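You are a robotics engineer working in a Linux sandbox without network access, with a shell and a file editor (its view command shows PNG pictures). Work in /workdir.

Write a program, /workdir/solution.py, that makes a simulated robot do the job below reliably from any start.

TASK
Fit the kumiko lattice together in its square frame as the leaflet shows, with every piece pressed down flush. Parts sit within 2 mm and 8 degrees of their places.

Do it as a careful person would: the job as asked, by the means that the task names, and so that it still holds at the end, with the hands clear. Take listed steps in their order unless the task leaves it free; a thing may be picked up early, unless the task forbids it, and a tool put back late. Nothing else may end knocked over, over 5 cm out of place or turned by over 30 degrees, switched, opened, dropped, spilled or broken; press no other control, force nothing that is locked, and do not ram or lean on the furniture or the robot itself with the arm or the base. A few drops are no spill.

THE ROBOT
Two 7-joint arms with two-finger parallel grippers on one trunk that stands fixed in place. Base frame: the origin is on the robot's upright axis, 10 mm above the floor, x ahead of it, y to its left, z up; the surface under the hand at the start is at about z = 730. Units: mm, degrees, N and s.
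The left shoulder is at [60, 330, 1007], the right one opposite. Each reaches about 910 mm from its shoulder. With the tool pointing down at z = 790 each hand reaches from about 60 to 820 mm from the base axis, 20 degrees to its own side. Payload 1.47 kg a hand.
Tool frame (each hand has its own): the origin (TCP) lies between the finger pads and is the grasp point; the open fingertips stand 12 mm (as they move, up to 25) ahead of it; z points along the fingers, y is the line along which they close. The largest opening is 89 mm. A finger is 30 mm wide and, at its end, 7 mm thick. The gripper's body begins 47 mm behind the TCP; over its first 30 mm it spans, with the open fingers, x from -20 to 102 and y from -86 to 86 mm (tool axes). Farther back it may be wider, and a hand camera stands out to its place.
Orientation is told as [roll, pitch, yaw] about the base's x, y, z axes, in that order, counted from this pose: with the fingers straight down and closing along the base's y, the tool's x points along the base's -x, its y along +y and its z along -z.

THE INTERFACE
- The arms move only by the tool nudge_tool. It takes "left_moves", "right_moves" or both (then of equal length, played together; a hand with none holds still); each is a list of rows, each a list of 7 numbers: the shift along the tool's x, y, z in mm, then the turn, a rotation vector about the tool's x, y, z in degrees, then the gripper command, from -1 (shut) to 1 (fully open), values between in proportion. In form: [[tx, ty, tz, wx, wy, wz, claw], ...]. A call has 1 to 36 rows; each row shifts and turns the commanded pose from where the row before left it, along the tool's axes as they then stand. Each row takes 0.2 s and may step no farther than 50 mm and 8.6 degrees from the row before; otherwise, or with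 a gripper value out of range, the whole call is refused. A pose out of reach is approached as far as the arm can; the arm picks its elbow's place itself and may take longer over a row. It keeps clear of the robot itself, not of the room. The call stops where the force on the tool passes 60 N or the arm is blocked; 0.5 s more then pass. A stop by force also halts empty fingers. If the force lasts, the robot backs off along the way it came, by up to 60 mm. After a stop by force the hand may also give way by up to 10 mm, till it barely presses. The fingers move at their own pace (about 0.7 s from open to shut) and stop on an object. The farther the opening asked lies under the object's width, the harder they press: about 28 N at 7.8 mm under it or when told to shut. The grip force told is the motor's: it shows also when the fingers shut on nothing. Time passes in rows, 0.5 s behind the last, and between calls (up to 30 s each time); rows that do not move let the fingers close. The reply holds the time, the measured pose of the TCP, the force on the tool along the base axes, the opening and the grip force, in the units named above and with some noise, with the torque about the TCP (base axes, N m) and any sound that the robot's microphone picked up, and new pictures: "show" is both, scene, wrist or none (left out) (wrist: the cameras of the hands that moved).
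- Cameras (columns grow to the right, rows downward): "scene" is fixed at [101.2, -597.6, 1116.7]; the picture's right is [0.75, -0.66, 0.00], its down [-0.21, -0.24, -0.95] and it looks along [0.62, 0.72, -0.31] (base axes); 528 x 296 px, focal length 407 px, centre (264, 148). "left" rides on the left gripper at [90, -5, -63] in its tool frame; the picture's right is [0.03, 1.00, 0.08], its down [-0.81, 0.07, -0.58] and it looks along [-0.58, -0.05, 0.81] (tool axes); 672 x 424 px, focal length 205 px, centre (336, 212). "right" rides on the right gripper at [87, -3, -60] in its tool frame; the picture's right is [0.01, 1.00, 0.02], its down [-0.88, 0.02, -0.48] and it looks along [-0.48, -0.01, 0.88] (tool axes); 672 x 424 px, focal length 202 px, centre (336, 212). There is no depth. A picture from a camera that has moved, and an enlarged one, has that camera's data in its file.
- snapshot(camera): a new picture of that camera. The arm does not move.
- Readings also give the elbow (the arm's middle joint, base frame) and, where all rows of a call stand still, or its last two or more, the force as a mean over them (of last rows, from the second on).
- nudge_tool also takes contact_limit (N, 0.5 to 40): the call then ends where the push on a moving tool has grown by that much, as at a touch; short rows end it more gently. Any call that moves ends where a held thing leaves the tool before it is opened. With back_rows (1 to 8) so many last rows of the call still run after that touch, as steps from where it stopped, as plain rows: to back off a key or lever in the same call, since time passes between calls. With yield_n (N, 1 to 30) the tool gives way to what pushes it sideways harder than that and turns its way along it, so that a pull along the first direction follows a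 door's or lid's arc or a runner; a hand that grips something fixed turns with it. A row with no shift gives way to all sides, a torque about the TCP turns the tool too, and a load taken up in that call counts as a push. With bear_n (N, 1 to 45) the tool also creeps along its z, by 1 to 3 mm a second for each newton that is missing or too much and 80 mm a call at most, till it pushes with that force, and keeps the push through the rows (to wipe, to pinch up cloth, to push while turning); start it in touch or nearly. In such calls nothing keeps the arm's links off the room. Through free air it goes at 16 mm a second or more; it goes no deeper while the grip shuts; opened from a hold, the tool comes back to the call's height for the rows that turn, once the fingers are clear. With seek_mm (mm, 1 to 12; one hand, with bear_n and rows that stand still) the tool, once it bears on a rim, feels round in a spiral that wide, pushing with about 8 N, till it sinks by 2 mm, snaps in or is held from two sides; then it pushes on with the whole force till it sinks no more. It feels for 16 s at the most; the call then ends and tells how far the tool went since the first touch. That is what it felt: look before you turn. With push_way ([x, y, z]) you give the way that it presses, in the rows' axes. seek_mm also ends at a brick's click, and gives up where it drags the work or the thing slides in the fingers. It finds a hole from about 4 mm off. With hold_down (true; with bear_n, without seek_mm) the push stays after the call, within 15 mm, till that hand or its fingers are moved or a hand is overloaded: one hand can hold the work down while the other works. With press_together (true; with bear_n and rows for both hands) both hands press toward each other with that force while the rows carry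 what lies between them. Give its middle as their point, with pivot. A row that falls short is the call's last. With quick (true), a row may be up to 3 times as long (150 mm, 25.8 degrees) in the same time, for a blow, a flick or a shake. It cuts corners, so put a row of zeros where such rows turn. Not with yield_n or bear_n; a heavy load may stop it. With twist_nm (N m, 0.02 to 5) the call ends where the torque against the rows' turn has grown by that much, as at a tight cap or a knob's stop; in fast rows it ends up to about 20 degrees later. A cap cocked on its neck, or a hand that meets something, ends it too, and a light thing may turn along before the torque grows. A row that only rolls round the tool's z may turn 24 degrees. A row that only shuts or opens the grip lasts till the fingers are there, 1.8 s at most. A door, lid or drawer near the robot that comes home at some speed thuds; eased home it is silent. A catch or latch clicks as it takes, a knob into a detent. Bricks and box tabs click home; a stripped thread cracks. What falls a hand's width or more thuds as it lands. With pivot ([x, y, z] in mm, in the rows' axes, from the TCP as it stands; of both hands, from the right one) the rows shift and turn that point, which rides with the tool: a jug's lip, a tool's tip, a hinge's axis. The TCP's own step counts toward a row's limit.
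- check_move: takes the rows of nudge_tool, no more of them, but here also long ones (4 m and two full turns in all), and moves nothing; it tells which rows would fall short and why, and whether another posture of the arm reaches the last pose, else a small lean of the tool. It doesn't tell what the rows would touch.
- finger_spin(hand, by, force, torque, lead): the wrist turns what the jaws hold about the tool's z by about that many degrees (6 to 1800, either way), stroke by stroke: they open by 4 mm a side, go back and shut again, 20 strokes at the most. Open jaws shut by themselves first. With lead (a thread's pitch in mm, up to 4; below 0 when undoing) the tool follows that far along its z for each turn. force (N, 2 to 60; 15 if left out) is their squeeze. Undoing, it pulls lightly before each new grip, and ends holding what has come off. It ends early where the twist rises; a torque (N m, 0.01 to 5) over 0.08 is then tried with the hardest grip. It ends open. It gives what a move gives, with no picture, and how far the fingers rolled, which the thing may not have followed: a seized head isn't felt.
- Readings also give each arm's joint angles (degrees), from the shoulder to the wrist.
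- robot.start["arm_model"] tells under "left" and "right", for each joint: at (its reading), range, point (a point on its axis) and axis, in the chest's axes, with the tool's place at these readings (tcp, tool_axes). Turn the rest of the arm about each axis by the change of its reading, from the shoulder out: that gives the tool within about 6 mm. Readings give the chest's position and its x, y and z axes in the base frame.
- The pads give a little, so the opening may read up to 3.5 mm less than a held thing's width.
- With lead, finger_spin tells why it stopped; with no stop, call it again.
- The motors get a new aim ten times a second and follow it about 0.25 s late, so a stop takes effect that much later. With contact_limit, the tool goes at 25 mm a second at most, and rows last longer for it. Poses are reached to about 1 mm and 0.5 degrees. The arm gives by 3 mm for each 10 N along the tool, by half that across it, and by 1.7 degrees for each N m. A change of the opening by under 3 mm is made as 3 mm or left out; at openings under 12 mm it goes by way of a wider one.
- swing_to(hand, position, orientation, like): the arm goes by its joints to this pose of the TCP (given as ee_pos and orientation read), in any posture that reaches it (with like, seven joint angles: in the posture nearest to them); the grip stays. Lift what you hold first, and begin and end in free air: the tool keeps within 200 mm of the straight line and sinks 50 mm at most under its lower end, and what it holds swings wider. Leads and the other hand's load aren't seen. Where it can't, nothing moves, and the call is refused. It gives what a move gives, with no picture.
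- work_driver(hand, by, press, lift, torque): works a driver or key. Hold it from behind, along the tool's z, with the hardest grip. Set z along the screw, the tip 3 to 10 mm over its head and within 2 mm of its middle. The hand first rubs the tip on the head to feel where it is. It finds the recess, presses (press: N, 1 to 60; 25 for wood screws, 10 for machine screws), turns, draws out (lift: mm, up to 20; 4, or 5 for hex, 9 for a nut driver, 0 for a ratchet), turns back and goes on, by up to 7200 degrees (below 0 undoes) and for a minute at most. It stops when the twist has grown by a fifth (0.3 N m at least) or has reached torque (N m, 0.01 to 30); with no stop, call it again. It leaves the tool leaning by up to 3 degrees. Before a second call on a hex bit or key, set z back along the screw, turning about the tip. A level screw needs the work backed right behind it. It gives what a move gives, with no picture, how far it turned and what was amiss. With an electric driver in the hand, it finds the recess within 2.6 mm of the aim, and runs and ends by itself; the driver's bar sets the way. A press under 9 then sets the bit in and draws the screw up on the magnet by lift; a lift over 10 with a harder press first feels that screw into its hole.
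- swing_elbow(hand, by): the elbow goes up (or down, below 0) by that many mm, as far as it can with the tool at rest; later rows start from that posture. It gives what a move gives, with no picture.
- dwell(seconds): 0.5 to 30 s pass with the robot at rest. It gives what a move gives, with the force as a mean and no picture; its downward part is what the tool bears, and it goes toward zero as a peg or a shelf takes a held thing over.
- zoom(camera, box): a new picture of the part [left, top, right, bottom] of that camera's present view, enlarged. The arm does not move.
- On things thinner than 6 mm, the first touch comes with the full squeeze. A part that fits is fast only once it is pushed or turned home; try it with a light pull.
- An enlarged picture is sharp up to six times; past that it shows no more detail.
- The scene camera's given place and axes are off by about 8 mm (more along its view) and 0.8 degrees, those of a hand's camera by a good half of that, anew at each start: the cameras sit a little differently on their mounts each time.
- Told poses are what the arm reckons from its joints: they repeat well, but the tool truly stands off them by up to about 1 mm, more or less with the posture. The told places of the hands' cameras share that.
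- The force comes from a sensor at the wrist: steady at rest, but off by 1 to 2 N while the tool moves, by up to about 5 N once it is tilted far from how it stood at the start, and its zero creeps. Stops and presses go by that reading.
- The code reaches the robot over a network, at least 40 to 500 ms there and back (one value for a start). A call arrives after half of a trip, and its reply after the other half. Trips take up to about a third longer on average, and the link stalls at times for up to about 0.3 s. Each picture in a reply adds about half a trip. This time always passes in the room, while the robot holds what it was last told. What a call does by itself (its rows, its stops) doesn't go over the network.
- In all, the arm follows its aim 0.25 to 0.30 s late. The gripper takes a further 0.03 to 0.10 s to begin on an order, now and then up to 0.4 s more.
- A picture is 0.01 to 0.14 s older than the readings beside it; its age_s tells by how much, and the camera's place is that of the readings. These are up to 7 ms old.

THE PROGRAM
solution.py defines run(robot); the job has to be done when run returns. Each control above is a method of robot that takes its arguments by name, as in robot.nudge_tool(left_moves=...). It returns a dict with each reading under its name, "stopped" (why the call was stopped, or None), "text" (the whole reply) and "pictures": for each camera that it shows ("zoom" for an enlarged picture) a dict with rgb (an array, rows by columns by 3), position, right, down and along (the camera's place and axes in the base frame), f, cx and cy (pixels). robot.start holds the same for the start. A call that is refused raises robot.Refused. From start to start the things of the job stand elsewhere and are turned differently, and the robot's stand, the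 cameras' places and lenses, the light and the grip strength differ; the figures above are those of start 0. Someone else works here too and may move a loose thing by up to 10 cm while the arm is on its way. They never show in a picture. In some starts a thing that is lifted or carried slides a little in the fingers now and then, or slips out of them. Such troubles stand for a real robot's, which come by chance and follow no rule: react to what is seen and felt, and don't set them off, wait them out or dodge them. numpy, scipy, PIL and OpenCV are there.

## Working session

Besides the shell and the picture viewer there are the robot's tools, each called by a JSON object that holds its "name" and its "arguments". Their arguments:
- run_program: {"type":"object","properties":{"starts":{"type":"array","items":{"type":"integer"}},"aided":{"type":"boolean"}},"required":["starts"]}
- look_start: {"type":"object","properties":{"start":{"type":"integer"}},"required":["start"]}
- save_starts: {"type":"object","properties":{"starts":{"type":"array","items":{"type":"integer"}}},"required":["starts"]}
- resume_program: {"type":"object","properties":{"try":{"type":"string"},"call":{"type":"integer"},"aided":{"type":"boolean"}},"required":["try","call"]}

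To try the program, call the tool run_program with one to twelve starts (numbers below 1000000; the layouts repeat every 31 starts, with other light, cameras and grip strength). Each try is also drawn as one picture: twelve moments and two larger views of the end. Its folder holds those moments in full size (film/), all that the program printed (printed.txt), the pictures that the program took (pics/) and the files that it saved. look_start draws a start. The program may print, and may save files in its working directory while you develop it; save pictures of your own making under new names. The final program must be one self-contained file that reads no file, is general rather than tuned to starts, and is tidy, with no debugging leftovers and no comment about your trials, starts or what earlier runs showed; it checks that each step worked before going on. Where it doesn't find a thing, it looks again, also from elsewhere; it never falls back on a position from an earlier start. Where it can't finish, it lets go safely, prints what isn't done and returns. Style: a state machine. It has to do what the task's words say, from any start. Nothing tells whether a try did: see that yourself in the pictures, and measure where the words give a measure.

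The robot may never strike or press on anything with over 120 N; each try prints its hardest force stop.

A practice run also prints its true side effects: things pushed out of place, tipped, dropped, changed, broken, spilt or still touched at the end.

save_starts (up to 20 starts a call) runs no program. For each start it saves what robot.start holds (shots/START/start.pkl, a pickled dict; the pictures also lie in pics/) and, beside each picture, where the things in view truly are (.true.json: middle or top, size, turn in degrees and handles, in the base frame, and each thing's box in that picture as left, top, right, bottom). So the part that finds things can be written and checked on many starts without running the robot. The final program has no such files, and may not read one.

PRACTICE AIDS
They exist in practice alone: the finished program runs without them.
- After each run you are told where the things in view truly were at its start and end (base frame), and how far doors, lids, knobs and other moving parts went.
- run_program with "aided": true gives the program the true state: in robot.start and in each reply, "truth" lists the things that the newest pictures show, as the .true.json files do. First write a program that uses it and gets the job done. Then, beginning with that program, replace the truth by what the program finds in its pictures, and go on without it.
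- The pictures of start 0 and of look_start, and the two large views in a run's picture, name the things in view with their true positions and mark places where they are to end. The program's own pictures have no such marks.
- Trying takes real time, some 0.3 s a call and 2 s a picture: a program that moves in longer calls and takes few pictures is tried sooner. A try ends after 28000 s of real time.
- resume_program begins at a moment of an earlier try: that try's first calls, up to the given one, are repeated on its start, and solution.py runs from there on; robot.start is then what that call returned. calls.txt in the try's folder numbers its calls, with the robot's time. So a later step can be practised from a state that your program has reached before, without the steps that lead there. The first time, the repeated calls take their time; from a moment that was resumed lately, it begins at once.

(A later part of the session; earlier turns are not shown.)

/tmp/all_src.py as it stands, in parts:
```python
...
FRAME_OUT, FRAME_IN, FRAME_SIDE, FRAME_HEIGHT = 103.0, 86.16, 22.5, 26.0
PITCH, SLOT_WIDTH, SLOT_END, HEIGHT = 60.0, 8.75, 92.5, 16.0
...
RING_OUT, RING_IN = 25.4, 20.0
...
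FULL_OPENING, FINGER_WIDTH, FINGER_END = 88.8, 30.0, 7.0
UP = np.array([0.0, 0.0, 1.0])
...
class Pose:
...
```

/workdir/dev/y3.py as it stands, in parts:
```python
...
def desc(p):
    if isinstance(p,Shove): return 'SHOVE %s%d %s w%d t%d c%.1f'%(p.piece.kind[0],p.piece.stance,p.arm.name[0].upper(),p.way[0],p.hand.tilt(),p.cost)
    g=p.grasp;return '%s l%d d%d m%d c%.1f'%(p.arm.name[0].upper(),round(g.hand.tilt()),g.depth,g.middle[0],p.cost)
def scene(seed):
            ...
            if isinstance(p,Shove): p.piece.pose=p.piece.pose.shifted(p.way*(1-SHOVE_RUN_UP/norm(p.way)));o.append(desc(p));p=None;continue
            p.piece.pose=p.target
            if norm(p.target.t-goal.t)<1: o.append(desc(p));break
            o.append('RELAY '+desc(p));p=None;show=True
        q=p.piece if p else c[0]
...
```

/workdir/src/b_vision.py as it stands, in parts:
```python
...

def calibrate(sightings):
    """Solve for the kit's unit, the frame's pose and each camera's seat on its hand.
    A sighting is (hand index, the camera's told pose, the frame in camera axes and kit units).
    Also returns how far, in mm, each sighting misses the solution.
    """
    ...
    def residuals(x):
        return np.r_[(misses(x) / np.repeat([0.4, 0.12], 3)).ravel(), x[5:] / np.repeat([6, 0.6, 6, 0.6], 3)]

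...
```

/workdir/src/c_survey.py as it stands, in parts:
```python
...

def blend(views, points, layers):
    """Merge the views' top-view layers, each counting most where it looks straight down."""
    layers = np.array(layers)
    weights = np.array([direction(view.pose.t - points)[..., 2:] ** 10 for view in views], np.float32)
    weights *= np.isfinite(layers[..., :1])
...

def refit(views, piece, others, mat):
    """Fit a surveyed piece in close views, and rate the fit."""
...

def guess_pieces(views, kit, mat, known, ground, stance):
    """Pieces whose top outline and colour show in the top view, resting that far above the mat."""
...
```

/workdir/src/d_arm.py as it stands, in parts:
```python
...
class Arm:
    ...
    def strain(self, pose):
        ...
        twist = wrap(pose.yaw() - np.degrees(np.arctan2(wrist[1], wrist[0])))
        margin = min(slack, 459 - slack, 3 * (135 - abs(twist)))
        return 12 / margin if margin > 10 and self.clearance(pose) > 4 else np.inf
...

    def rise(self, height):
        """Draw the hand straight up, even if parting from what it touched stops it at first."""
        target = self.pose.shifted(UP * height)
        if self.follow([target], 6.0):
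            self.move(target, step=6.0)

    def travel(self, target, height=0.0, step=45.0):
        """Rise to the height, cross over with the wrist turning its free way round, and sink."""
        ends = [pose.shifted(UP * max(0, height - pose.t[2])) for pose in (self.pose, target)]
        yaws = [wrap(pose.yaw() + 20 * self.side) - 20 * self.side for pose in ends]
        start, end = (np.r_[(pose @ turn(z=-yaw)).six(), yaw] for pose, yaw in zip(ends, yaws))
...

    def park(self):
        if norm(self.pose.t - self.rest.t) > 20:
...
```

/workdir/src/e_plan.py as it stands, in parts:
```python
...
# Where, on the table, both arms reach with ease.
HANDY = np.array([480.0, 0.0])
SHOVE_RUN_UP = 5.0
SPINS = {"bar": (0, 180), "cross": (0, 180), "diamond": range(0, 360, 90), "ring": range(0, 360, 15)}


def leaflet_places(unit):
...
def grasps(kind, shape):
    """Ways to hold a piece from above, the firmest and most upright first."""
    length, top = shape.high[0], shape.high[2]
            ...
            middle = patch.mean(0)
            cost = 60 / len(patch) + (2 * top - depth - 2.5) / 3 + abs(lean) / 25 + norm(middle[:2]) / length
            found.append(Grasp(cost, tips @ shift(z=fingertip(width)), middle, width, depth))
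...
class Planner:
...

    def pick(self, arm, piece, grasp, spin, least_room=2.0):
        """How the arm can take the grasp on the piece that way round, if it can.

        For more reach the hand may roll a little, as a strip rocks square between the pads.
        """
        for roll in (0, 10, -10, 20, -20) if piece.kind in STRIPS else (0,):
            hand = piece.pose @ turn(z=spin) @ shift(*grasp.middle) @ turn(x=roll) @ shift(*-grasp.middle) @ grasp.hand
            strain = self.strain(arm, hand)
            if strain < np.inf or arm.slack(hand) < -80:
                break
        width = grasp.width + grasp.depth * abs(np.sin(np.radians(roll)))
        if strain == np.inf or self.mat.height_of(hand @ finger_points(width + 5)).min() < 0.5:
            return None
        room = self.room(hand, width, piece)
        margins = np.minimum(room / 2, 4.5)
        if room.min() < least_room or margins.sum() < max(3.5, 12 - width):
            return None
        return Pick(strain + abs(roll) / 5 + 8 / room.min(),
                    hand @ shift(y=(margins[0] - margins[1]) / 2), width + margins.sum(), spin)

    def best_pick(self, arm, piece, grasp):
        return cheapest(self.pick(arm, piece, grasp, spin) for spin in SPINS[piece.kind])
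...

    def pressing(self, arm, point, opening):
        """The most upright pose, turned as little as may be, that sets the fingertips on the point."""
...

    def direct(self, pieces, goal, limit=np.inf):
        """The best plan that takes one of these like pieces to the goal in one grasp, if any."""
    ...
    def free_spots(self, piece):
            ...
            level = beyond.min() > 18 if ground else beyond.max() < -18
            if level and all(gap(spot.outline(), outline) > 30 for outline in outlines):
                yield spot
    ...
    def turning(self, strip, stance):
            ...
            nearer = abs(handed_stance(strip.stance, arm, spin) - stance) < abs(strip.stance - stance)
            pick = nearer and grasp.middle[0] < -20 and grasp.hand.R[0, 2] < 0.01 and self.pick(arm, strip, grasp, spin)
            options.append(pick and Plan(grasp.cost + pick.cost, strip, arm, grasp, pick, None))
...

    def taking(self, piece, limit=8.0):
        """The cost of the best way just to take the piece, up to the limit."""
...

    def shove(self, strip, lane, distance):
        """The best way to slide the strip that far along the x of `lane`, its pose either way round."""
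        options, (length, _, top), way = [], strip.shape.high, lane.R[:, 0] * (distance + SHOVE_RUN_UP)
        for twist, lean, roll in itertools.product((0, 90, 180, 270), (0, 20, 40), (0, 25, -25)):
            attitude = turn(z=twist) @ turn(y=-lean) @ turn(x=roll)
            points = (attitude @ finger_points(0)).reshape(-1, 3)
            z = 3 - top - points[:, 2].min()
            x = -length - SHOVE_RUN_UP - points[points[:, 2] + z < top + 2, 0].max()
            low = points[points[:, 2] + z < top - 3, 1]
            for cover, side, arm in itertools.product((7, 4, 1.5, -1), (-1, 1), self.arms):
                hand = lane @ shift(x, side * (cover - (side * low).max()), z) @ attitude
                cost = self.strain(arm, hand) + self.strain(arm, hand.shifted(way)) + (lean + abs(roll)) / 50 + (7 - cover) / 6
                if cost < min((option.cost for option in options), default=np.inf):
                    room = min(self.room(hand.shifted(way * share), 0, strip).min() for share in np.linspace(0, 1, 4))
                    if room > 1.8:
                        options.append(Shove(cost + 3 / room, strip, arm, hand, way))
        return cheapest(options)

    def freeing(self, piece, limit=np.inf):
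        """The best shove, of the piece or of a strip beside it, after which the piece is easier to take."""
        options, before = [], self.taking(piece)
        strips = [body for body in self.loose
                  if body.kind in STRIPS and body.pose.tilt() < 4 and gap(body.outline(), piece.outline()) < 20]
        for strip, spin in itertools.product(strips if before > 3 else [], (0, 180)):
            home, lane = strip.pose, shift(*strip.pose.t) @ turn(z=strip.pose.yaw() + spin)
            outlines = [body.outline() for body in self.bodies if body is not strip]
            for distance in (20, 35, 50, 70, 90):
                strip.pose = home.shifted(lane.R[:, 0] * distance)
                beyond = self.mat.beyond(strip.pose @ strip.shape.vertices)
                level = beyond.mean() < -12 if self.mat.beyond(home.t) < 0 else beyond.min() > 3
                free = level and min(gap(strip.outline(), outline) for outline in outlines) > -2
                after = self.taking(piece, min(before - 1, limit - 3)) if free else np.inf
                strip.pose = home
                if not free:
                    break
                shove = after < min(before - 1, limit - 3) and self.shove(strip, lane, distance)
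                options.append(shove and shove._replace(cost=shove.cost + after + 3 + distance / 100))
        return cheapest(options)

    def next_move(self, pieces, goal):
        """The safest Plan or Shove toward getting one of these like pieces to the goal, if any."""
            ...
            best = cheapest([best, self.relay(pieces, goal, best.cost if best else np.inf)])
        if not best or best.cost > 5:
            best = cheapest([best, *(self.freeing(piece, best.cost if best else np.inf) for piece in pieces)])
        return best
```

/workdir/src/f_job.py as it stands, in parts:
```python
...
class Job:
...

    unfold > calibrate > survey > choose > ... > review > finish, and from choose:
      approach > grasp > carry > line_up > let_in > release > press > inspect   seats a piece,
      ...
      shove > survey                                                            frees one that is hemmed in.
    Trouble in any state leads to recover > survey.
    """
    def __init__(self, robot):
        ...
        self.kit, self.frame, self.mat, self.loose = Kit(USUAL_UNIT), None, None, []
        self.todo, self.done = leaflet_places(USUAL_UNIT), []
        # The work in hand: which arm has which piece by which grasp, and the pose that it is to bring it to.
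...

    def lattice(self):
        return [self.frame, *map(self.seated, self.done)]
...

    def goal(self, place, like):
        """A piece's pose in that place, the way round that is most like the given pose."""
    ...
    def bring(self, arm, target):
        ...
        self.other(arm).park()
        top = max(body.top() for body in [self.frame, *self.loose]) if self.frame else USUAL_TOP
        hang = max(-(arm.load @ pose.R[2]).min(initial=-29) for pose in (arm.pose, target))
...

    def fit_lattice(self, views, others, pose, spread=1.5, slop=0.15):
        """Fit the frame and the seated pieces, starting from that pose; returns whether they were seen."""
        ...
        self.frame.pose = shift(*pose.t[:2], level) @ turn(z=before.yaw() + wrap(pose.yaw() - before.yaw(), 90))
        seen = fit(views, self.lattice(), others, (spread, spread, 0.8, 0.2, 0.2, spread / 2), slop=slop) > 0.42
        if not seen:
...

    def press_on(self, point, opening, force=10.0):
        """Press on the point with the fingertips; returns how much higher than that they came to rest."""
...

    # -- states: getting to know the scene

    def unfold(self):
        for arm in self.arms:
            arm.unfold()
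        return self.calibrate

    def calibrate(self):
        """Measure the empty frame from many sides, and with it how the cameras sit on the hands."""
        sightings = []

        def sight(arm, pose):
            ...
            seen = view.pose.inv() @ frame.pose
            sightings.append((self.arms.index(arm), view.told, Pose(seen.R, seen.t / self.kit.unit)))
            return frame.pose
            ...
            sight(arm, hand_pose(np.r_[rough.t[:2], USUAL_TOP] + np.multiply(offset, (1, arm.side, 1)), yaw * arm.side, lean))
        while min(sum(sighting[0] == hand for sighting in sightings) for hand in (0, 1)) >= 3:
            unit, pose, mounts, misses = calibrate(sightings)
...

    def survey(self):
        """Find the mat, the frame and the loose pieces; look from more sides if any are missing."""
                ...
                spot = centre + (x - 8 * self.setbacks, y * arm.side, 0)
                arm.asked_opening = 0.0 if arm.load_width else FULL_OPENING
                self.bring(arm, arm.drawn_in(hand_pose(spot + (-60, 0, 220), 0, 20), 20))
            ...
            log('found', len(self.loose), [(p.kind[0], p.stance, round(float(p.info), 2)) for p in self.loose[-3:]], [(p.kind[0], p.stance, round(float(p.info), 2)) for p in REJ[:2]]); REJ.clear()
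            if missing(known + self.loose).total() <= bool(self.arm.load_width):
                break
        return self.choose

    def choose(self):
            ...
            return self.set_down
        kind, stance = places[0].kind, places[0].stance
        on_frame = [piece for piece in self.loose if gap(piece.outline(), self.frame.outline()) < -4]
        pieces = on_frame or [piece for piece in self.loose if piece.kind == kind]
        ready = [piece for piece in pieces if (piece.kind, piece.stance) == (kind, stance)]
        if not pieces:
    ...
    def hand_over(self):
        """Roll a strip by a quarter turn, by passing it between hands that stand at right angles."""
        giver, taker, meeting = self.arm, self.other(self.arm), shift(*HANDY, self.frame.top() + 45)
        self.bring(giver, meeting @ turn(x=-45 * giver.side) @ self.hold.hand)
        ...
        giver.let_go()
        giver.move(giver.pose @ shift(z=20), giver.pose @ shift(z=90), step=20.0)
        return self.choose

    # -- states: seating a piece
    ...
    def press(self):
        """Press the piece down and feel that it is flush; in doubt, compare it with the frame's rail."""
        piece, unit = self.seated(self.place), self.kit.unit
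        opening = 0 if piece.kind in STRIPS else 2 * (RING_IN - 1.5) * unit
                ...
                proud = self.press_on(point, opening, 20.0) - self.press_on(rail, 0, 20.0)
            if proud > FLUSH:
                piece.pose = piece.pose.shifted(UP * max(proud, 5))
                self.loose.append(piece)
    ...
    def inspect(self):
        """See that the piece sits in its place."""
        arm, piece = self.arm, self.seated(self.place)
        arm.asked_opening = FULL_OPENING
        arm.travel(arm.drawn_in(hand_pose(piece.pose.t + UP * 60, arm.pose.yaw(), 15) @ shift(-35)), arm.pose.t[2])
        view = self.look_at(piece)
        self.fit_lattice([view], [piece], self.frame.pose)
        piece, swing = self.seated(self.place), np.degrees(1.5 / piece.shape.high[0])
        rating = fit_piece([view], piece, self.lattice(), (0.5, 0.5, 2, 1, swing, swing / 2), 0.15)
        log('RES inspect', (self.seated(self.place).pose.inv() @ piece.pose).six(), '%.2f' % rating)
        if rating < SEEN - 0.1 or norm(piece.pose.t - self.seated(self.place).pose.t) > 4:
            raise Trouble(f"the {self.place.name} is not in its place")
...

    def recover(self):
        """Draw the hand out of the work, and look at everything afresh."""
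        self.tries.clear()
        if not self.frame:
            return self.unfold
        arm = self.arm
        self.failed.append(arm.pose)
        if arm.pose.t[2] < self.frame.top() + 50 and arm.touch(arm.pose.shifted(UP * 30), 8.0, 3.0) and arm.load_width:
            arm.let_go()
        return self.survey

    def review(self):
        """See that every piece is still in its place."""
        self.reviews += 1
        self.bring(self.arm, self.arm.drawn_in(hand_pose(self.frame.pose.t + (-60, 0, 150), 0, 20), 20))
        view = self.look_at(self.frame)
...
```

View /workdir/view/a.png

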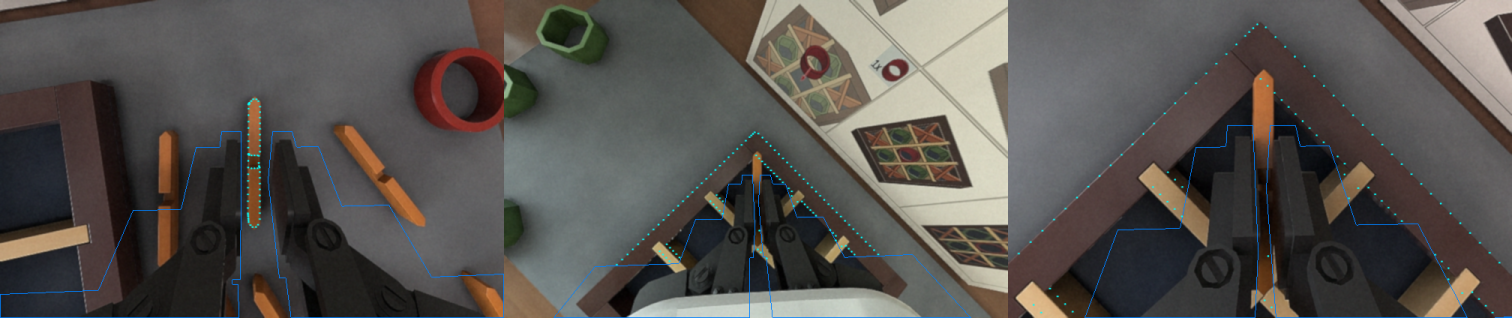

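```bash
cd /workdir && grep "fit_lattice" runs/017_start197/log.txt | sed 's/  */ /g; s/fit fit_lattice frame//' | awk 'NR%2==1' | cut -c1-80; tools/lg.sh 017_start197 364 377 | grep -v STATE; grep -B4 "RES seen 0.25" runs/017_start197/log.txt | cut -c1-150; grep "\] cal" runs/017_start197/log.txt
```

```text
[39]  1 moved [ 0.09 -0.39 0.85 -0.09 -0.05 0.05] sup 0.59
[67]  1 moved [-0.3 -0.08 2.74 -0.07 -0.1 0.11] sup 0.57
[95]  2 moved [ 0.49 0.32 2.46 -0.03 -0.05 -0.04] sup 0.67
[121]  3 moved [ 0.56 -0.36 2.56 -0.07 -0.12 -0.01] sup 0.70
[148]  4 moved [ 0.14 -0.1 2.68 -0.17 -0.1 0.05] sup 0.71
[178]  5 moved [-0.44 -0.49 1.6 -0.25 -0.09 0.04] sup 0.65
[209]  5 moved [-0.74 -0.11 2.53 0.07 -0.16 0.06] sup 0.64
[249]  6 moved [-0.09 -0.49 2.63 -0.14 -0.19 0.04] sup 0.66
[275]  7 moved [ 0.38 -0.24 2.08 0.12 0.19 -0.09] sup 0.68
[302]  8 moved [ 0.1 0.46 -0.14 -0.02 0.19 0.06] sup 0.65
[325]  9 moved [ 0.14 0.01 1.9 0.15 -0.08 -0.23] sup 0.62
[348]  10 moved [ 0.04 -0.54 0.58 0.14 -0.13 -0.11] sup 0.56
[378]  11 moved [-0.25 -0.12 0.22 0. 0.13 0.14] sup 0.74
[401]  12 moved [-0.02 1.01 -0.33 -0.14 0.08 0.16] sup 0.65
[424]  13 moved [ 0.22 -0.54 2.71 0.12 -0.28 -0.15] sup 0.60
[446]  14 moved [ 0.22 -0.53 2.78 0.06 0.12 -0.09] sup 0.58
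[468]  15 moved [ 0.2 0.04 3.26 -0.03 -0.02 -0.08] sup 0.59
[490]  16 moved [ 0.18 0.15 3.02 -0.16 -0.06 -0.12] sup 0.54
[513]  17 moved [-0.11 0.02 0.56 0.04 -0.13 -0.15] sup 0.57
[364] . r 2 t 835.9 [623.0 123.1 811.4] [0.5 29.2 -136.2] F [-1.7 -0.1 -0.2] op 0.0 g 21.8 
[365] . r 8 t 838.4 [643.8 144.5 813.4] [0.2 12.1 -136.4] F [-1.4 -0.3 -0.2] op 0.0 g 21.0 
[366] . r 9 {2.5} t 841.4 [644.6 144.2 794.8] [0.3 12.0 -136.4] F [-1.5 -0.8 0.4] op 0.0 g 21.2 S 9: TOUCH; 
[367] . r 6 {'bear_n': 10.0 'push_way': [-0.20791169081775931 -0.005121545459232017 0.9781341925285146]} t 843.6 [645.1 144.7 794.6] [0.2 12.3 -136.5] F [-4.2 -2.6 10.3] 
[367] RES press 1.7
[368] . r 2 t 845.0 [644.2 144.3 797.4] [0.3 12.1 -136.4] F [-1.3 -0.6 -0.2] op 0.0 g 21.8 
[369] . r 6 t 847.2 [644.3 144.7 813.6] [-0.2 11.7 -136.5] F [-1.4 -0.5 -0.2] op 0.0 g 21.5 
[370] . r 9 {2.5} t 850.2 [644.7 144.9 794.7] [-0.2 12.2 -136.5] F [-1.6 -0.9 0.9] op 0.0 g 21.2 S 9: TOUCH; 
[371] . r 6 {'bear_n': 20.0 'push_way': [-0.2113247964553886 0.003411818174651973 0.9774099395339868]} t 852.4 [645.9 145.6 794.4] [-0.3 12.6 -136.7] F [-7.1 -4.9 20.4] o
[371] RES press 1.5
[372] . r 3 t 853.9 [645.7 145.5 794.6] [-0.3 12.4 -136.4] F [-1.3 0.0 6.4] op 0.0 g 21.8 
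[373] . r 7 t 856.3 [595.8 72.0 804.5] [0.4 -0.3 -136.5] F [-1.5 -0.8 -0.2] op 0.0 g 21.2 
[373] NOTE miss [-1.3 0.6 -5.8 -0.4 0.3 -0.1]
[374] . r 7 {2.5} t 858.8 [597.8 72.1 792.3] [-0.1 -0.3 -136.5] F [-1.5 -0.8 0.3] op 0.0 g 21.6 S 7: TOUCH; 
[375] . r 6 {'bear_n': 20.0 'push_way': [0.005235963831419579 0.001745304441368909 0.9999847691815926]} t 860.9 [598.0 72.8 792.1] [0.0 0.0 -136.2] F [-8.4 -7.3 20.1] op 
[375] RES press 1.8
[376] . r 3 t 862.5 [598.0 72.8 792.1] [0.0 0.0 -136.1] F [-0.5 0.0 2.8] op 0.0 g 21.1 
[377] . r 8 t 865.7 [611.7 114.1 805.9] [-0.2 14.9 -136.3] F [-1.4 -0.3 -0.2] op 88.8 g 0.0 
[468] STATE approach right diamond
[468] plan L l43 d9 m0 c7.1 op 60.3 at [908.8 422.  737.6  -0.    0.   53. ]
[469]   . l nudge 14  t 1068.9 [903.9, 420.3, 790.4] [-0.1, 42.9, -172.2] F [0.1, 0.4, 0.6] M [-0.06, 0.08, -0.01] op 60.7 g 0.0 q [-161, -94, 99, 44,
[470]     fit refit diamond 1 moved [-1.89  1.53  0.13  0.02 -0.03 -0.03] sup 0.26
[470] RES seen 0.25
[22] cal 228.0573818733007 [700.96  71.04 757.68   0.     0.    -1.46] [0.29 0.47 0.84 0.95 0.69 0.72 1.14 0.72 0.42]
```

```bash
cd /workdir/dev; python v.py 017_start197 0.75 3 470 -470 479; cd ..; tools/lg.sh 017_start197 471 484 | grep -v STATE; cd dev; cat > y4.py <<'EOF'
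from lib import *
for run in sys.argv[1:]:
  d='/workdir/runs/'+run;R={r['n']:r for r in runviews(d)};F=loadall(d+'/fits.pkl');o=[]
  for f in F:
    if f['who']!='fit_lattice' or len(f['views'])!=2: continue
    k=Kit(f['unit']);mk=lambda L:[k.body(x[0],Pose.of(x[2]),x[1]) for x in L];V=[mkview(R[n]) for n in f['views']];r=[]
    for sz in (.8,1.6):
        B=mk(f['before']);p0=B[0].pose;m=fit(V,B,mk(f['others']),(1.5,1.5,sz,.2,.2,.7));r.append((m,(p0.inv()@B[0].pose).t))
    if norm(r[0][1]-r[1][1])>.3: print(f['n'],'%.2f'%r[0][0],r[0][1],'%.2f'%r[1][0],r[1][1])
    o.append([r[0][0],r[1][0]])
  print(run,np.min(o,0),np.mean(o,0))
EOF
(python y4.py 017_start197 014_start166 014_start156 > /tmp/a.txt & python y4.py 014_start164 014_start158 014_start159 > /tmp/b.txt; wait); cat /tmp/a.txt /tmp/b.txt
```

```text
[471] . l 2 t 1070.9 [902.0 420.6 787.6] [0.4 43.2 -171.8] F [0.4 0.3 0.5] op 60.7 g 0.0 
[472] . l 3 {3.0} t 1072.5 [900.7 420.5 776.2] [-0.2 42.9 -172.2] F [0.3 0.3 0.9] op 60.7 g 0.1 
[473] . l 6 {3.0} t 1074.7 [901.3 420.8 765.2] [-0.2 42.9 -172.2] F [0.2 0.4 0.5] op 60.7 g 0.1 
[474] . l 2 t 1076.8 [901.3 420.6 765.3] [-0.2 42.9 -172.2] F [0.3 0.5 0.4] op 51.1 g 27.9 
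[475] . l 4 t 1078.5 [901.0 420.7 772.4] [-0.2 42.9 -172.2] F [0.0 0.5 0.5] op 51.1 g 27.7 
[476] . l 23 t 1084.1 [697.8 7.3 822.5] [0.2 43.1 133.6] F [0.0 -0.3 -0.2] op 51.1 g 27.6 
[477] . l 3 {2.5} t 1085.7 [697.8 7.6 810.7] [0.2 43.1 133.6] F [-0.3 -0.2 0.3] op 51.1 g 27.8 
[479] fit fit_lattice frame 16 moved [-0.97 0.84 2.44 0.05 -0.18 0.26] sup 0.53
[479] fit line_up diamond 1 moved [ 0.91 0.3 0.25 0.55 -0.49 -0.11] sup 0.31
[479] fit line_up diamond 1 moved [ 0.26 -1.34 10.81 -5.96 6.15 0.07] sup 0.58
[479] held vs plan [ 0.17 -1.42 6.95 -5.96 6.15 0.07] off [ 0.79 -0.1 31.04 -6.17 5.93 -0.1 ]
[480] . l 10 t 1090.3 [695.9 10.6 798.8] [-0.8 51.5 132.9] F [-0.3 -0.1 0.1] op 51.1 g 27.6 
[481] . l 8 {2.5} t 1092.9 [695.9 10.2 787.7] [0.0 51.6 133.4] F [-0.1 -0.3 -0.1] op 51.1 g 27.7 
[481] RES sank to [ 0.24 -0.1 8.92 -0.06 0.01 -0.13] 9 12
[482] . l 2 t 1094.5 [696.0 10.1 788.2] [-0.1 51.6 133.3] F [0.5 -1.2 2.1] op 55.9 g 0.1 
[483] . l 3 t 1096.1 [695.6 10.3 800.2] [0.1 51.5 133.5] F [-0.6 -0.5 0.0] op 55.9 g 0.0 
[484] . l 2 t 1097.6 [695.6 10.7 800.8] [0.0 51.5 133.5] F [-0.5 -0.5 0.1] op 41.1 g 0.1 
159 0.39 [ 0.52 -0.91  0.23] 0.60 [-0.21 -1.19  3.09]
413 0.59 [-0.68  0.09  2.47] 0.59 [-0.8  -0.41  2.64]
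479 0.53 [-0.97  0.84  2.44] 0.54 [-1.05  0.75  2.75]
017_start197 [0.39 0.51] [0.6  0.62]
014_start166 [0.57 0.58] [0.67 0.67]
014_start156 [0.51 0.51] [0.63 0.63]
014_start164 [0.55 0.55] [0.63 0.63]
014_start158 [0.53 0.53] [0.64 0.64]
014_start159 [0.51 0.51] [0.66 0.66]
```

View /workdir/view/a.png

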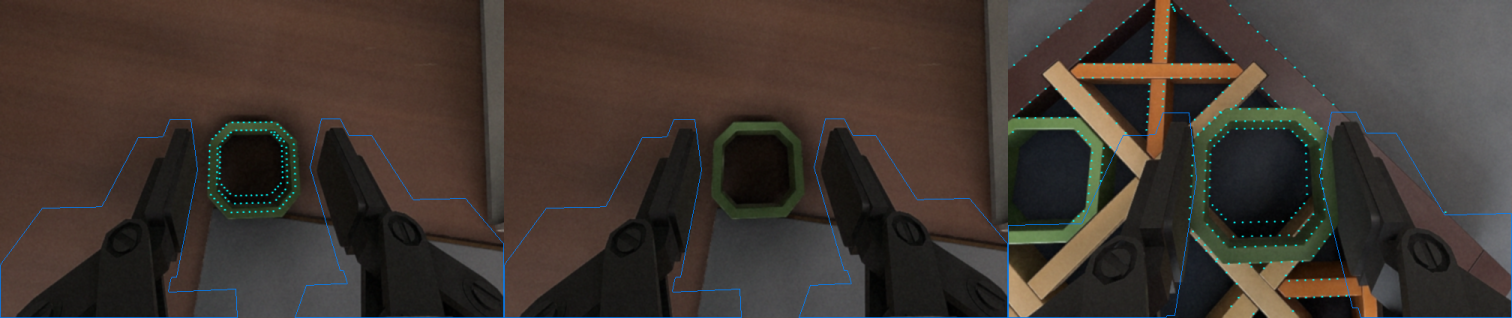

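```bash
cd /workdir
python - <<'EOF'
def edit(p,*pairs):
    s=open(p).read()
    for a,b in pairs:
        if isinstance(a,tuple):
            i=s.index(a[0]);j=s.index(a[1],i);s=s[:i]+b+s[j:]
        else:
            assert s.count(a)==1,(p,a,s.count(a));s=s.replace(a,b)
    open(p,'w').write(s)
open('/workdir/tools/ed.py','w').write('''def edit(p,*pairs):
    p='/workdir/'+p;s=open(p).read()
    for a,b in pairs:
        if isinstance(a,tuple):
            i=s.index(a[0]);j=s.index(a[1],i);s=s[:i]+b+s[j:]
        else:
            assert s.count(a)==1,(p,a,s.count(a));s=s.replace(a,b)
    open(p,'w').write(s)
''')
edit('src/c_survey.py',(('def refit','def guess_pieces'),'''def refit(views, piece, others):
    """Fit a surveyed piece in close views, and rate it. A level piece tilts only if that fits clearly better."""
    swing, margin = np.degrees(2.5 / piece.shape.high[0]), 0.1 * (piece.pose.tilt() < 1)
    tilted = Body(piece.kind, piece.shape, piece.pose, piece.stance)
    rating = fit_piece(views, piece, others, (3, 3, 0.7, 0.3, 0.1 * swing, swing), 0.15)
    tilted_rating = fit_piece(views, tilted, others, (3, 3, 2.5, 4, swing, swing), 0.15)
    if tilted_rating > rating + margin:
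        piece.pose, rating = tilted.pose, tilted_rating
    return rating


'''))
edit('src/d_arm.py',
(('    def rise(','    def travel('),'''    def rise(self, height):
        """Draw the hand straight up. A push has to ease first, and parting from a piece may stop the move."""
        target = self.pose.shifted(UP * height)
        for _ in range(4):
            self.follow([target], 6.0)
            if self.pose.t[2] > target.t[2] - 3:
                return
        raise Trouble("the hand does not come free")

'''),
("459 - slack","400 - slack"),
(('    def unfold(','    def park('),'''    def press(self, point, opening=0.0, force=10.0):
        """Press on the point with the fingertips; returns how much higher than that they came to rest.

        Shut fingers don't press on what stands far proud, as they would tip it over.
        """
        hands = (hand_pose(point, self.pose.yaw() + twist, lean) @ shift(FINGER_WIDTH / 2 * (lean > 0), 0, fingertip(opening))
                 for lean, twist in itertools.product(range(0, 55, 6), (0, 45, -45, 90, -90)))
        hand = next((hand for hand in hands if self.strain(hand) < np.inf), None)
        if not hand:
            raise Trouble("a piece is out of reach for pressing")
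        if self.asked_opening != opening:
            self.grip(opening)
        self.travel(hand.shifted(UP * 20), hand.t[2] + 20)
        self.touch(hand.shifted(-4 * UP), step=2.5)
        if opening or self.pose.t[2] - hand.t[2] < 5:
            self.bear([self.pose] * 6, force)
        proud = self.pose.t[2] - hand.t[2]
        log('RES press %.1f' % proud)
        self.rise(15)
        return proud

    def unwind(self):
        """Draw in a hand that stands far out to its side, turning the wrist toward the middle of its range."""
        if abs(self.pose.t[1]) > 400:
            winding = np.sign(self.robot.start["arm_model"][self.name]["axis"][6][2] * self.joints[6])
            self.move(hand_pose((430, 350 * self.side, 1020), self.pose.yaw() - 40 * winding))

    def straighten(self):
        """Swing into an elbow-up posture, with the camera on the hand's far side."""
        self.read(self.robot.swing_to(hand=self.name, position=[480, 290 * self.side, 1000],
                                      orientation=[0, 0, 180], like=[0, 0, 0, 110, 0, 60, 45 * self.side]))
        if self.stopped:
            raise Trouble(self.stopped)

'''))
edit('src/e_plan.py',
(('    def pressing(','    def direct('),''),
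("cost = 60 / len(patch) + (2 * top - depth - 2.5) / 3 + abs(lean) / 25 + norm(middle[:2]) / length",
 "reserve = (patch[:, 2] < top - min(9.5, top)).sum()\n            cost = 60 / len(patch) + 25 / (reserve + 5) + (2 * top - depth - 2.5) / 5 + abs(lean) / 40 + norm(middle[:2]) / length"),
('''the firmest and most upright first."""''','''the firmest, deepest and most upright first."""'''),
(('    def pick(','    def best_pick'),'''    def pick(self, arm, piece, grasp, spin, least_room=2.0):
        """How the arm can best take the grasp on the piece that way round, if it can.

        For reach or room the hand may roll a little, as a strip rocks square between the pads.
        """
        best = None
        for roll in (0, 10, -10, 18, -18, 26, -26) if piece.kind in STRIPS and piece.stance != ON_SIDE else (0,):
            hand = piece.pose @ turn(z=spin) @ shift(*grasp.middle) @ turn(x=roll) @ shift(*-grasp.middle) @ grasp.hand
            if arm.slack(hand) < -150 or best and best.cost < abs(roll) / 6 + 1:
                break
            strain, width = self.strain(arm, hand), grasp.width + grasp.depth * abs(np.sin(np.radians(roll)))
            if strain == np.inf or self.mat.height_of(hand @ finger_points(width + 5)).min() < 0.5:
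                continue
            room = self.room(hand, width, piece)
            margins = np.minimum(room / 2, 4.5)
            if room.min() > least_room and margins.sum() > max(3.5, 12 - width):
                centred = hand @ shift(y=(margins[0] - margins[1]) / 2)
                best = cheapest([best, Pick(strain + abs(roll) / 6 + 8 / room.min(), centred, width + margins.sum(), spin)])
        return best

'''),
("HANDY = np.array([480.0, 0.0])","HANDY = np.array([540.0, 0.0])"),
("            if level and all(gap(spot","            untried = all(norm((pose.t - spot.pose.t)[:2]) > 60 for pose in self.failed)\n            if level and untried and all(gap(spot"),
("grasp.middle[0] < -20 and grasp.hand.R[0, 2] < 0.01","-60 < grasp.middle[0] < -20 and grasp.hand.tilt() < 1"),
(('    def shove(','    def next_move'),'''    def shove(self, strip, lane, distance):
        """The best way to slide the strip that far along the x of `lane`, its pose either way round."""
        best, (length, _, top), way = None, strip.shape.high, lane.R[:, 0] * (distance + SHOVE_RUN_UP)
        for twist, skew, lean in itertools.product((0, 90, 180, 270), (0, 6, -6), (0, 10, 20, 35)):
            attitude = turn(z=twist + skew) @ turn(y=-lean)
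            points = (attitude @ finger_points(0)).reshape(-1, 3)
            z = 3 - top - points[:, 2].min()
            front = points[points[:, 2] + z < top + 2, 0].max()
            edge = points[(points[:, 2] + z < top - 3) & (points[:, 0] > front - 12), 1]
            overhangs = attitude.R[0, 2] > 0.4
            for cover, side, arm in itertools.product(() if overhangs or not len(edge) else (7, 5, 3), (-1, 1), self.arms):
                hand = lane @ shift(-length - SHOVE_RUN_UP - front, side * (cover - (side * edge).max()), z) @ attitude
                cost = self.strain(arm, hand) + self.strain(arm, hand.shifted(way)) + (lean + abs(skew)) / 30 + (7 - cover) / 5
                if cost < (best.cost if best else np.inf):
                    room = min(self.room(hand.shifted(way * share), 0, strip).min() for share in np.linspace(0, 1, 4))
                    best = cheapest([best, room > 1.8 and Shove(cost + 3 / room, strip, arm, hand, way)])
        return best

    def freeing(self, piece):
        """The best shove, of the piece or of a strip beside it, after which the piece is easier to take."""
        options, before = [], self.taking(piece, 12.0)
        strips = [body for body in self.loose
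                  if body.kind in STRIPS and body.pose.tilt() < 4 and gap(body.outline(), piece.outline()) < 20]
        for strip, spin in itertools.product(strips if before > 4 else [], (0, 180)):
            home, lane = strip.pose, shift(*strip.pose.t) @ turn(z=strip.pose.yaw() + spin)
            outlines = [body.outline() for body in self.bodies if body is not strip]
            least = [min(6, gap(strip.outline(), outline) - 1) for outline in outlines]
            for distance in (20, 35, 50, 70, 90):
                strip.pose = home.shifted(lane.R[:, 0] * distance)
                beyond = self.mat.beyond(strip.pose @ strip.shape.vertices)
                level = beyond.mean() < -12 if self.mat.beyond(home.t) < 0 else beyond.min() > 3
                free = level and all(gap(strip.outline(), outline) > limit for outline, limit in zip(outlines, least))
                after = self.taking(piece, min(before - 2, 5)) if free else np.inf
                strip.pose = home
                if not free:
                    break
                shove = after < min(before - 2, 5) and self.shove(strip, lane, distance)
                options.append(shove and shove._replace(cost=shove.cost + after + SHOVE_COSTS[strip.kind] + distance / 100))
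        return cheapest(options)

'''),
("self.freeing(piece, best.cost if best else np.inf)","self.freeing(piece)"),
("best.cost > 5:","best.cost > SHOVE_COSTS.get(pieces[0].kind, 9) + 2:"),
("def taking(self, piece, limit=8.0):","def taking(self, piece, limit):"),
("SHOVE_RUN_UP = 5.0\n","SHOVE_RUN_UP = 5.0\n# A cross piece has pointed ends and topples easily.\nSHOVE_COSTS = {\"bar\": 3.0, \"cross\": 14.0}\n"),
)
edit('src/b_vision.py',
("def calibrate(sightings):","def calibrate(sightings, top=None):"),
("    Also returns how far","    `top` is the height at which the frame's top was felt. Also returns how far"),
('''        return np.r_[(misses(x) / np.repeat([0.4, 0.12], 3)).ravel(), x[5:] / np.repeat([6, 0.6, 6, 0.6], 3)]''',
'''        felt = 0 if top is None else (x[3] + x[0] * HEIGHT / 2 - top) / 0.2
        return np.r_[(misses(x) / np.repeat([0.4, 0.12], 3)).ravel(), x[5:] / np.repeat([6, 0.6, 6, 0.6], 3), felt]'''))
edit('src/f_job.py',
(('    def press_on(','    # -- states: getting to know'),''),
("    def lattice(self):",'''    def rail(self):
        """A point on top of the frame's near rail."""
        return self.frame.pose @ (self.kit.unit * np.array([-(FRAME_IN + FRAME_OUT) / 2, 0, HEIGHT / 2]))

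    def lattice(self):'''),
("(spread, spread, 0.8,","(spread, spread, 1.5,"),
("            arm.unfold()\n","            arm.unwind()\n            arm.straighten()\n"),
(('        while min(sum(','    def survey'),'''        while min(sum(sighting[0] == hand for sighting in self.sightings) for hand in (0, 1)) >= 3:
            misses = self.adopt_calibration()
            if misses.max() < 1.8:
                return self.gauge
            del self.sightings[misses.argmax()]
        raise Trouble("the pictures of the frame disagree")

    def gauge(self):
        """Feel how high the frame's top is, which the pictures tell least well."""
        self.arm = max(self.arms, key=lambda arm: arm.slack(shift(*self.rail())))
        self.bring(self.arm, hand_pose(self.rail() + UP * 60))
        proud = self.arm.press(self.rail(), force=5.0)
        if abs(proud) > 6:
            raise Trouble("the frame is not felt where it was seen")
        self.adopt_calibration(self.rail()[2] + proud)
        return self.survey

'''),
("        sightings = []\n","        self.sightings = []\n"),
("            sightings.append(","            self.sightings.append("),
("    def fit_lattice(",'''    def adopt_calibration(self, top=None):
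        """Take the kit's size, the frame's pose and the cameras' seats from the sightings; returns their misses."""
        unit, pose, (self.arms[0].mount, self.arms[1].mount), misses = calibrate(self.sightings, top)
        log('cal', unit * 206, pose.six(), misses)
        self.kit, self.todo = Kit(unit), leaflet_places(unit)
        self.frame = self.kit.body("frame", pose)
        return misses

    def fit_lattice('''),
("[self.frame, *self.loose]) if self.frame else","[self.frame, *self.loose]) if self.mat else"),
("        self.todo, self.done =","        self.sightings, self.surveyed = [], False\n        self.todo, self.done ="),
("0.0 if arm.load_width else FULL_OPENING","FULL_OPENING"),
("            if missing(known + self.loose).total() <= bool(self.arm.load_width):\n                break\n        return self.choose",
 "            if not missing(known + self.loose):\n                break\n        self.loose += find_strays(views, self.kit, self.mat, known + self.loose)\n        self.surveyed = True\n        return self.choose"),
('''        kind, stance = places[0].kind, places[0].stance
''','''        if not self.surveyed:
            return self.survey
        kind, stance = places[0].kind, places[0].stance
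'''),
('''        pieces = on_frame or [piece for piece in self.loose if piece.kind == kind]
''','''        pieces = on_frame or [piece for piece in self.loose if piece.kind == kind and (piece.stance == stance or self.spare(piece))]
'''),
("    def goal(self",'''    def spare(self, piece):
        """Whether more loose pieces lie as this one does than there are places for."""
        like = [sum((thing.kind, thing.stance) == (piece.kind, piece.stance) for thing in things) for things in (self.loose, self.todo)]
        return like[0] > like[1]

    def goal(self'''),
("shift(*HANDY, self.frame.top() + 45)","shift(HANDY[0] - self.hold.middle[0], 0, self.frame.top() + 55)"),
('''step=20.0)
        return self.choose''','''step=20.0)
        self.surveyed = False
        return self.choose'''),
(('        piece, unit = self.seated(self.place), self.kit.unit','            if proud > FLUSH:\n'),'''        arm, piece = self.arm, self.seated(self.place)
        opening = 0.0 if piece.kind in STRIPS else 2 * (RING_IN - 1.5) * self.kit.unit
        self.other(arm).park()
        for share in (-0.55, 0.55) if piece.kind == "bar" or (piece.kind, piece.stance) == ("cross", NOTCH_UP) else (0,):
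            point = piece.pose @ (piece.shape.high * (share, 0, 1))
            proud = arm.press(point, opening)
            if FLUSH < proud < 5:
                proud = arm.press(point, opening, 20.0) - arm.press(self.rail())
'''),
(('    def recover(','    def review'),'''    def recover(self):
        """Draw the hands out of the work and bring the arms back into their usual posture."""
        self.tries, self.surveyed = Counter(), False
        self.failed.append(self.arm.pose)
        for arm in (self.arm, self.other(self.arm)):
            if arm.pose.t[2] < USUAL_TOP + 150:
                stuck = arm.touch(arm.pose.shifted(UP * 30), 8.0, 3.0)
                if stuck and arm.load_width:
                    arm.let_go()
                arm.follow([arm.drawn_in(arm.pose.shifted((0, 30 * arm.side, 100)))])
        for arm in (self.other(self.arm), self.arm):
            arm.straighten()
        return self.choose if self.mat else self.calibrate

'''),
("recover > survey.","recover, and from there by set_down to a new survey."),
("unfold > calibrate > survey","unfold > calibrate > gauge > survey"),
)
edit('src/c_survey.py',("REJ=[]\n",'''REJ=[]


def core_points(piece, poses):
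    """Points along the piece's midline for each pose, given as position, yaw, pitch and roll."""
    share = np.linspace(-1, 1, 20)
    if piece.kind in STRIPS:
        core = np.outer(share, (piece.shape.high[0], 0, 0))
    else:
        core = 0.87 * piece.shape.high[0] * np.c_[np.cos(3 * share), np.sin(3 * share), 0 * share]
    axes = Rotation.from_euler("ZYX", poses[:, 3:], degrees=True).as_matrix()
    return core @ axes.transpose(0, 2, 1) + poses[:, None, :3]


def trace(views, ridges, piece, mat):
    """The pose, at any tilt, that lays the piece's midline best on the views' ridges of its colour."""
    def on_ridge(points):
        return blend(views, points, [sample(ridge, view.project(points), np.nan)[..., None] for view, ridge in zip(views, ridges)], 3)[..., 0]

    random, count = np.random.default_rng(0), 4000
    points = mat.pose @ random.uniform(np.r_[-mat.half, 0], np.r_[mat.half, 50], (count, 50, 3))
    seeds = points.reshape(-1, 3)[np.argsort(-on_ridge(points).ravel())[:count // 20]].repeat(20, 0)
    swing = np.degrees(1 / piece.shape.high[0])
    poses = np.c_[0 * seeds, random.uniform(0, 180, count), random.normal(0, 10 * swing, (count, 2))]
    poses[:, :3] = seeds - core_points(piece, poses)[np.arange(count), np.arange(count) % 20]
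    for reach in (8, 6, 4, 3, 2, 1, 0):
        best = poses[np.argsort(-on_ridge(core_points(piece, poses)).mean(1))[:30]]
        poses = np.r_[best, best.repeat(50, 0) + random.normal(0, reach, (1500, 6)) * np.repeat([1, swing], 3)]
    roll = 0 if piece.kind in STRIPS else poses[0, 5]
    return shift(*poses[0, :3]) @ turn(z=poses[0, 3]) @ turn(y=poses[0, 4]) @ turn(x=roll)


def ridge_map(view, kind, known):
    """How much the view shows, at each pixel, a stripe of that kind's colour that no known piece explains."""
    explained = view.mask([body for body in known if body.kind == kind]).astype(np.uint8)
    alike = (likeness(view.image, view.grey, kind) * (1 - cv2.dilate(explained, np.ones((5, 5))))).astype(np.float32)
    ridge = cv2.GaussianBlur(alike, (0, 0), 4) - cv2.GaussianBlur(alike, (0, 0), 16)
    ridge[view.mask([view.gripper])] = np.nan
    return ridge


def find_strays(views, kit, mat, known):
    """Missing pieces that lie on the frame or lean on something."""
    rated = []
    for kind, count in missing(known).items():
        traced = []
        for _ in range(count + 1):
            pose = trace(views, [ridge_map(view, kind, known + traced) for view in views], kit.body(kind, None), mat)
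            if kind in STRIPS:
                guesses = [kit.body(kind, pose @ turn(x=roll), stance) for roll in (0, 30, -30) for stance in (NOTCH_DOWN, ON_SIDE)]
            else:
                guesses = [kit.body(kind, pose @ turn(z=yaw)) for yaw in SEARCH_YAWS[kind]]
            fits = [confirm(views, kit, guess, known, level=False) for guess in guesses]
            rated.append(confirm(views, kit, max(fits, key=lambda entry: entry[0])[1], known, level=False))
            traced.append(rated[-1][1])
            log('NOTE stray', kind, traced[-1].stance, traced[-1].pose.t.round(), 'tilt %.0f' % traced[-1].pose.tilt(), 'r %.2f' % rated[-1][0])
    return best_pieces(rated, known)
'''),
("def blend(views, points, layers):","def blend(views, points, layers, steepness=10):"),("[..., 2:] ** 10 for","[..., 2:] ** steepness for"))
EOF
echo "def log(*a): print(*a)" >> dev/lib.py
cd dev; cat > /tmp/sum.py <<'EOF'
import sys,re
for l in sys.stdin:
    h=l.split(' ',2);P=h[-1].strip().split(' | ')
    print(h[0],h[1],'R',l.count('RELAY'),[p for p in P if 'FAIL' in p or 'SHOVE' in p or any(float(c)>7 for c in re.findall(r' c(\d+\.\d)',p)) or ' d5' in p or ' d9' in p or ' r' in p[6:]])
EOF
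sed -i "s/g=p.grasp;return '%s l%d d%d m%d c%.1f'%(p.arm.name\[0\].upper(),round(g.hand.tilt()),g.depth,g.middle\[0\],p.cost)/g=p.grasp;ro=norm(((p.piece.pose@turn(z=p.pick.spin)@g.hand).inv()@p.pick.hand).six()[3:]);return '%s l%d d%d m%d%s c%.1f'%(p.arm.name[0].upper(),round(g.hand.tilt()),g.depth,g.middle[0],' r%.0f'%ro if ro>1 else '',p.cost)/; s/            p.piece.pose=p.target$/            ds=desc(p);p.piece.pose=p.target/; s/<1: o.append(desc(p))/<1: o.append(ds)/; s/'RELAY '+desc(p)/'RELAY '+ds/" y3.py
(python y3.py 0 12 > /tmp/a.txt 2>&1 &  python y3.py 12 24 > /tmp/b.txt 2>&1; wait); cat /tmp/a.txt /tmp/b.txt | python /tmp/sum.py
```

```text
0 9s R 2 []
1 6s R 0 []
2 5s R 0 []
3 18s R 1 ['nlb: L l0 d9 m57 c6.8', 'nrlcp: R l22 d14 m0 r10 c5.3']
4 22s R 0 []
5 9s R 2 ['r: L l29 d11 m0 c7.2']
6 6s R 0 []
7 22s R 1 ['nlb: L l0 d5 m0 r18 c14.0']
8 8s R 0 []
9 10s R 0 []
10 30s R 1 ['nlb: SHOVE b180 L w54 t0 c6.0 > L l0 d16 m-78 c2.8', 'nrucp: SHOVE c180 R w-94 t0 c18.7 > R l10 d16 m-23 c3.3']
11 10s R 2 []
12 22s R 3 ['nlb: L l8 d5 m-82 r26 c16.5']
13 9s R 1 []
14 15s R 0 ['nlb: L l0 d11 m0 r10 c5.4', 'nllcp: R l0 d11 m0 r10 c5.5']
15 9s R 1 ['nrlcp: R l22 d14 m0 r10 c5.3']
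16 25s R 1 ['llb: SHOVE b180 L w74 t0 c5.8 > L l0 d16 m-64 c1.7']
17 9s R 0 []
18 9s R 1 []
19 11s R 1 []
20 8s R 1 []
21 21s R 1 ['nrlcp: RELAY R l15 d16 m31 c7.5 > R l0 d16 m0 c1.1', 'nrucp: SHOVE c180 R w-74 t0 c17.5 > R l10 d16 m-22 c3.1']
22 30s R 2 ['nlb: SHOVE b180 L w74 t0 c6.2 > L l8 d16 m-80 c3.3']
23 18s R 5 ['nlucp: RELAY R l0 d15 m30 c7.2 > L l10 d15 m7 c2.9']
```

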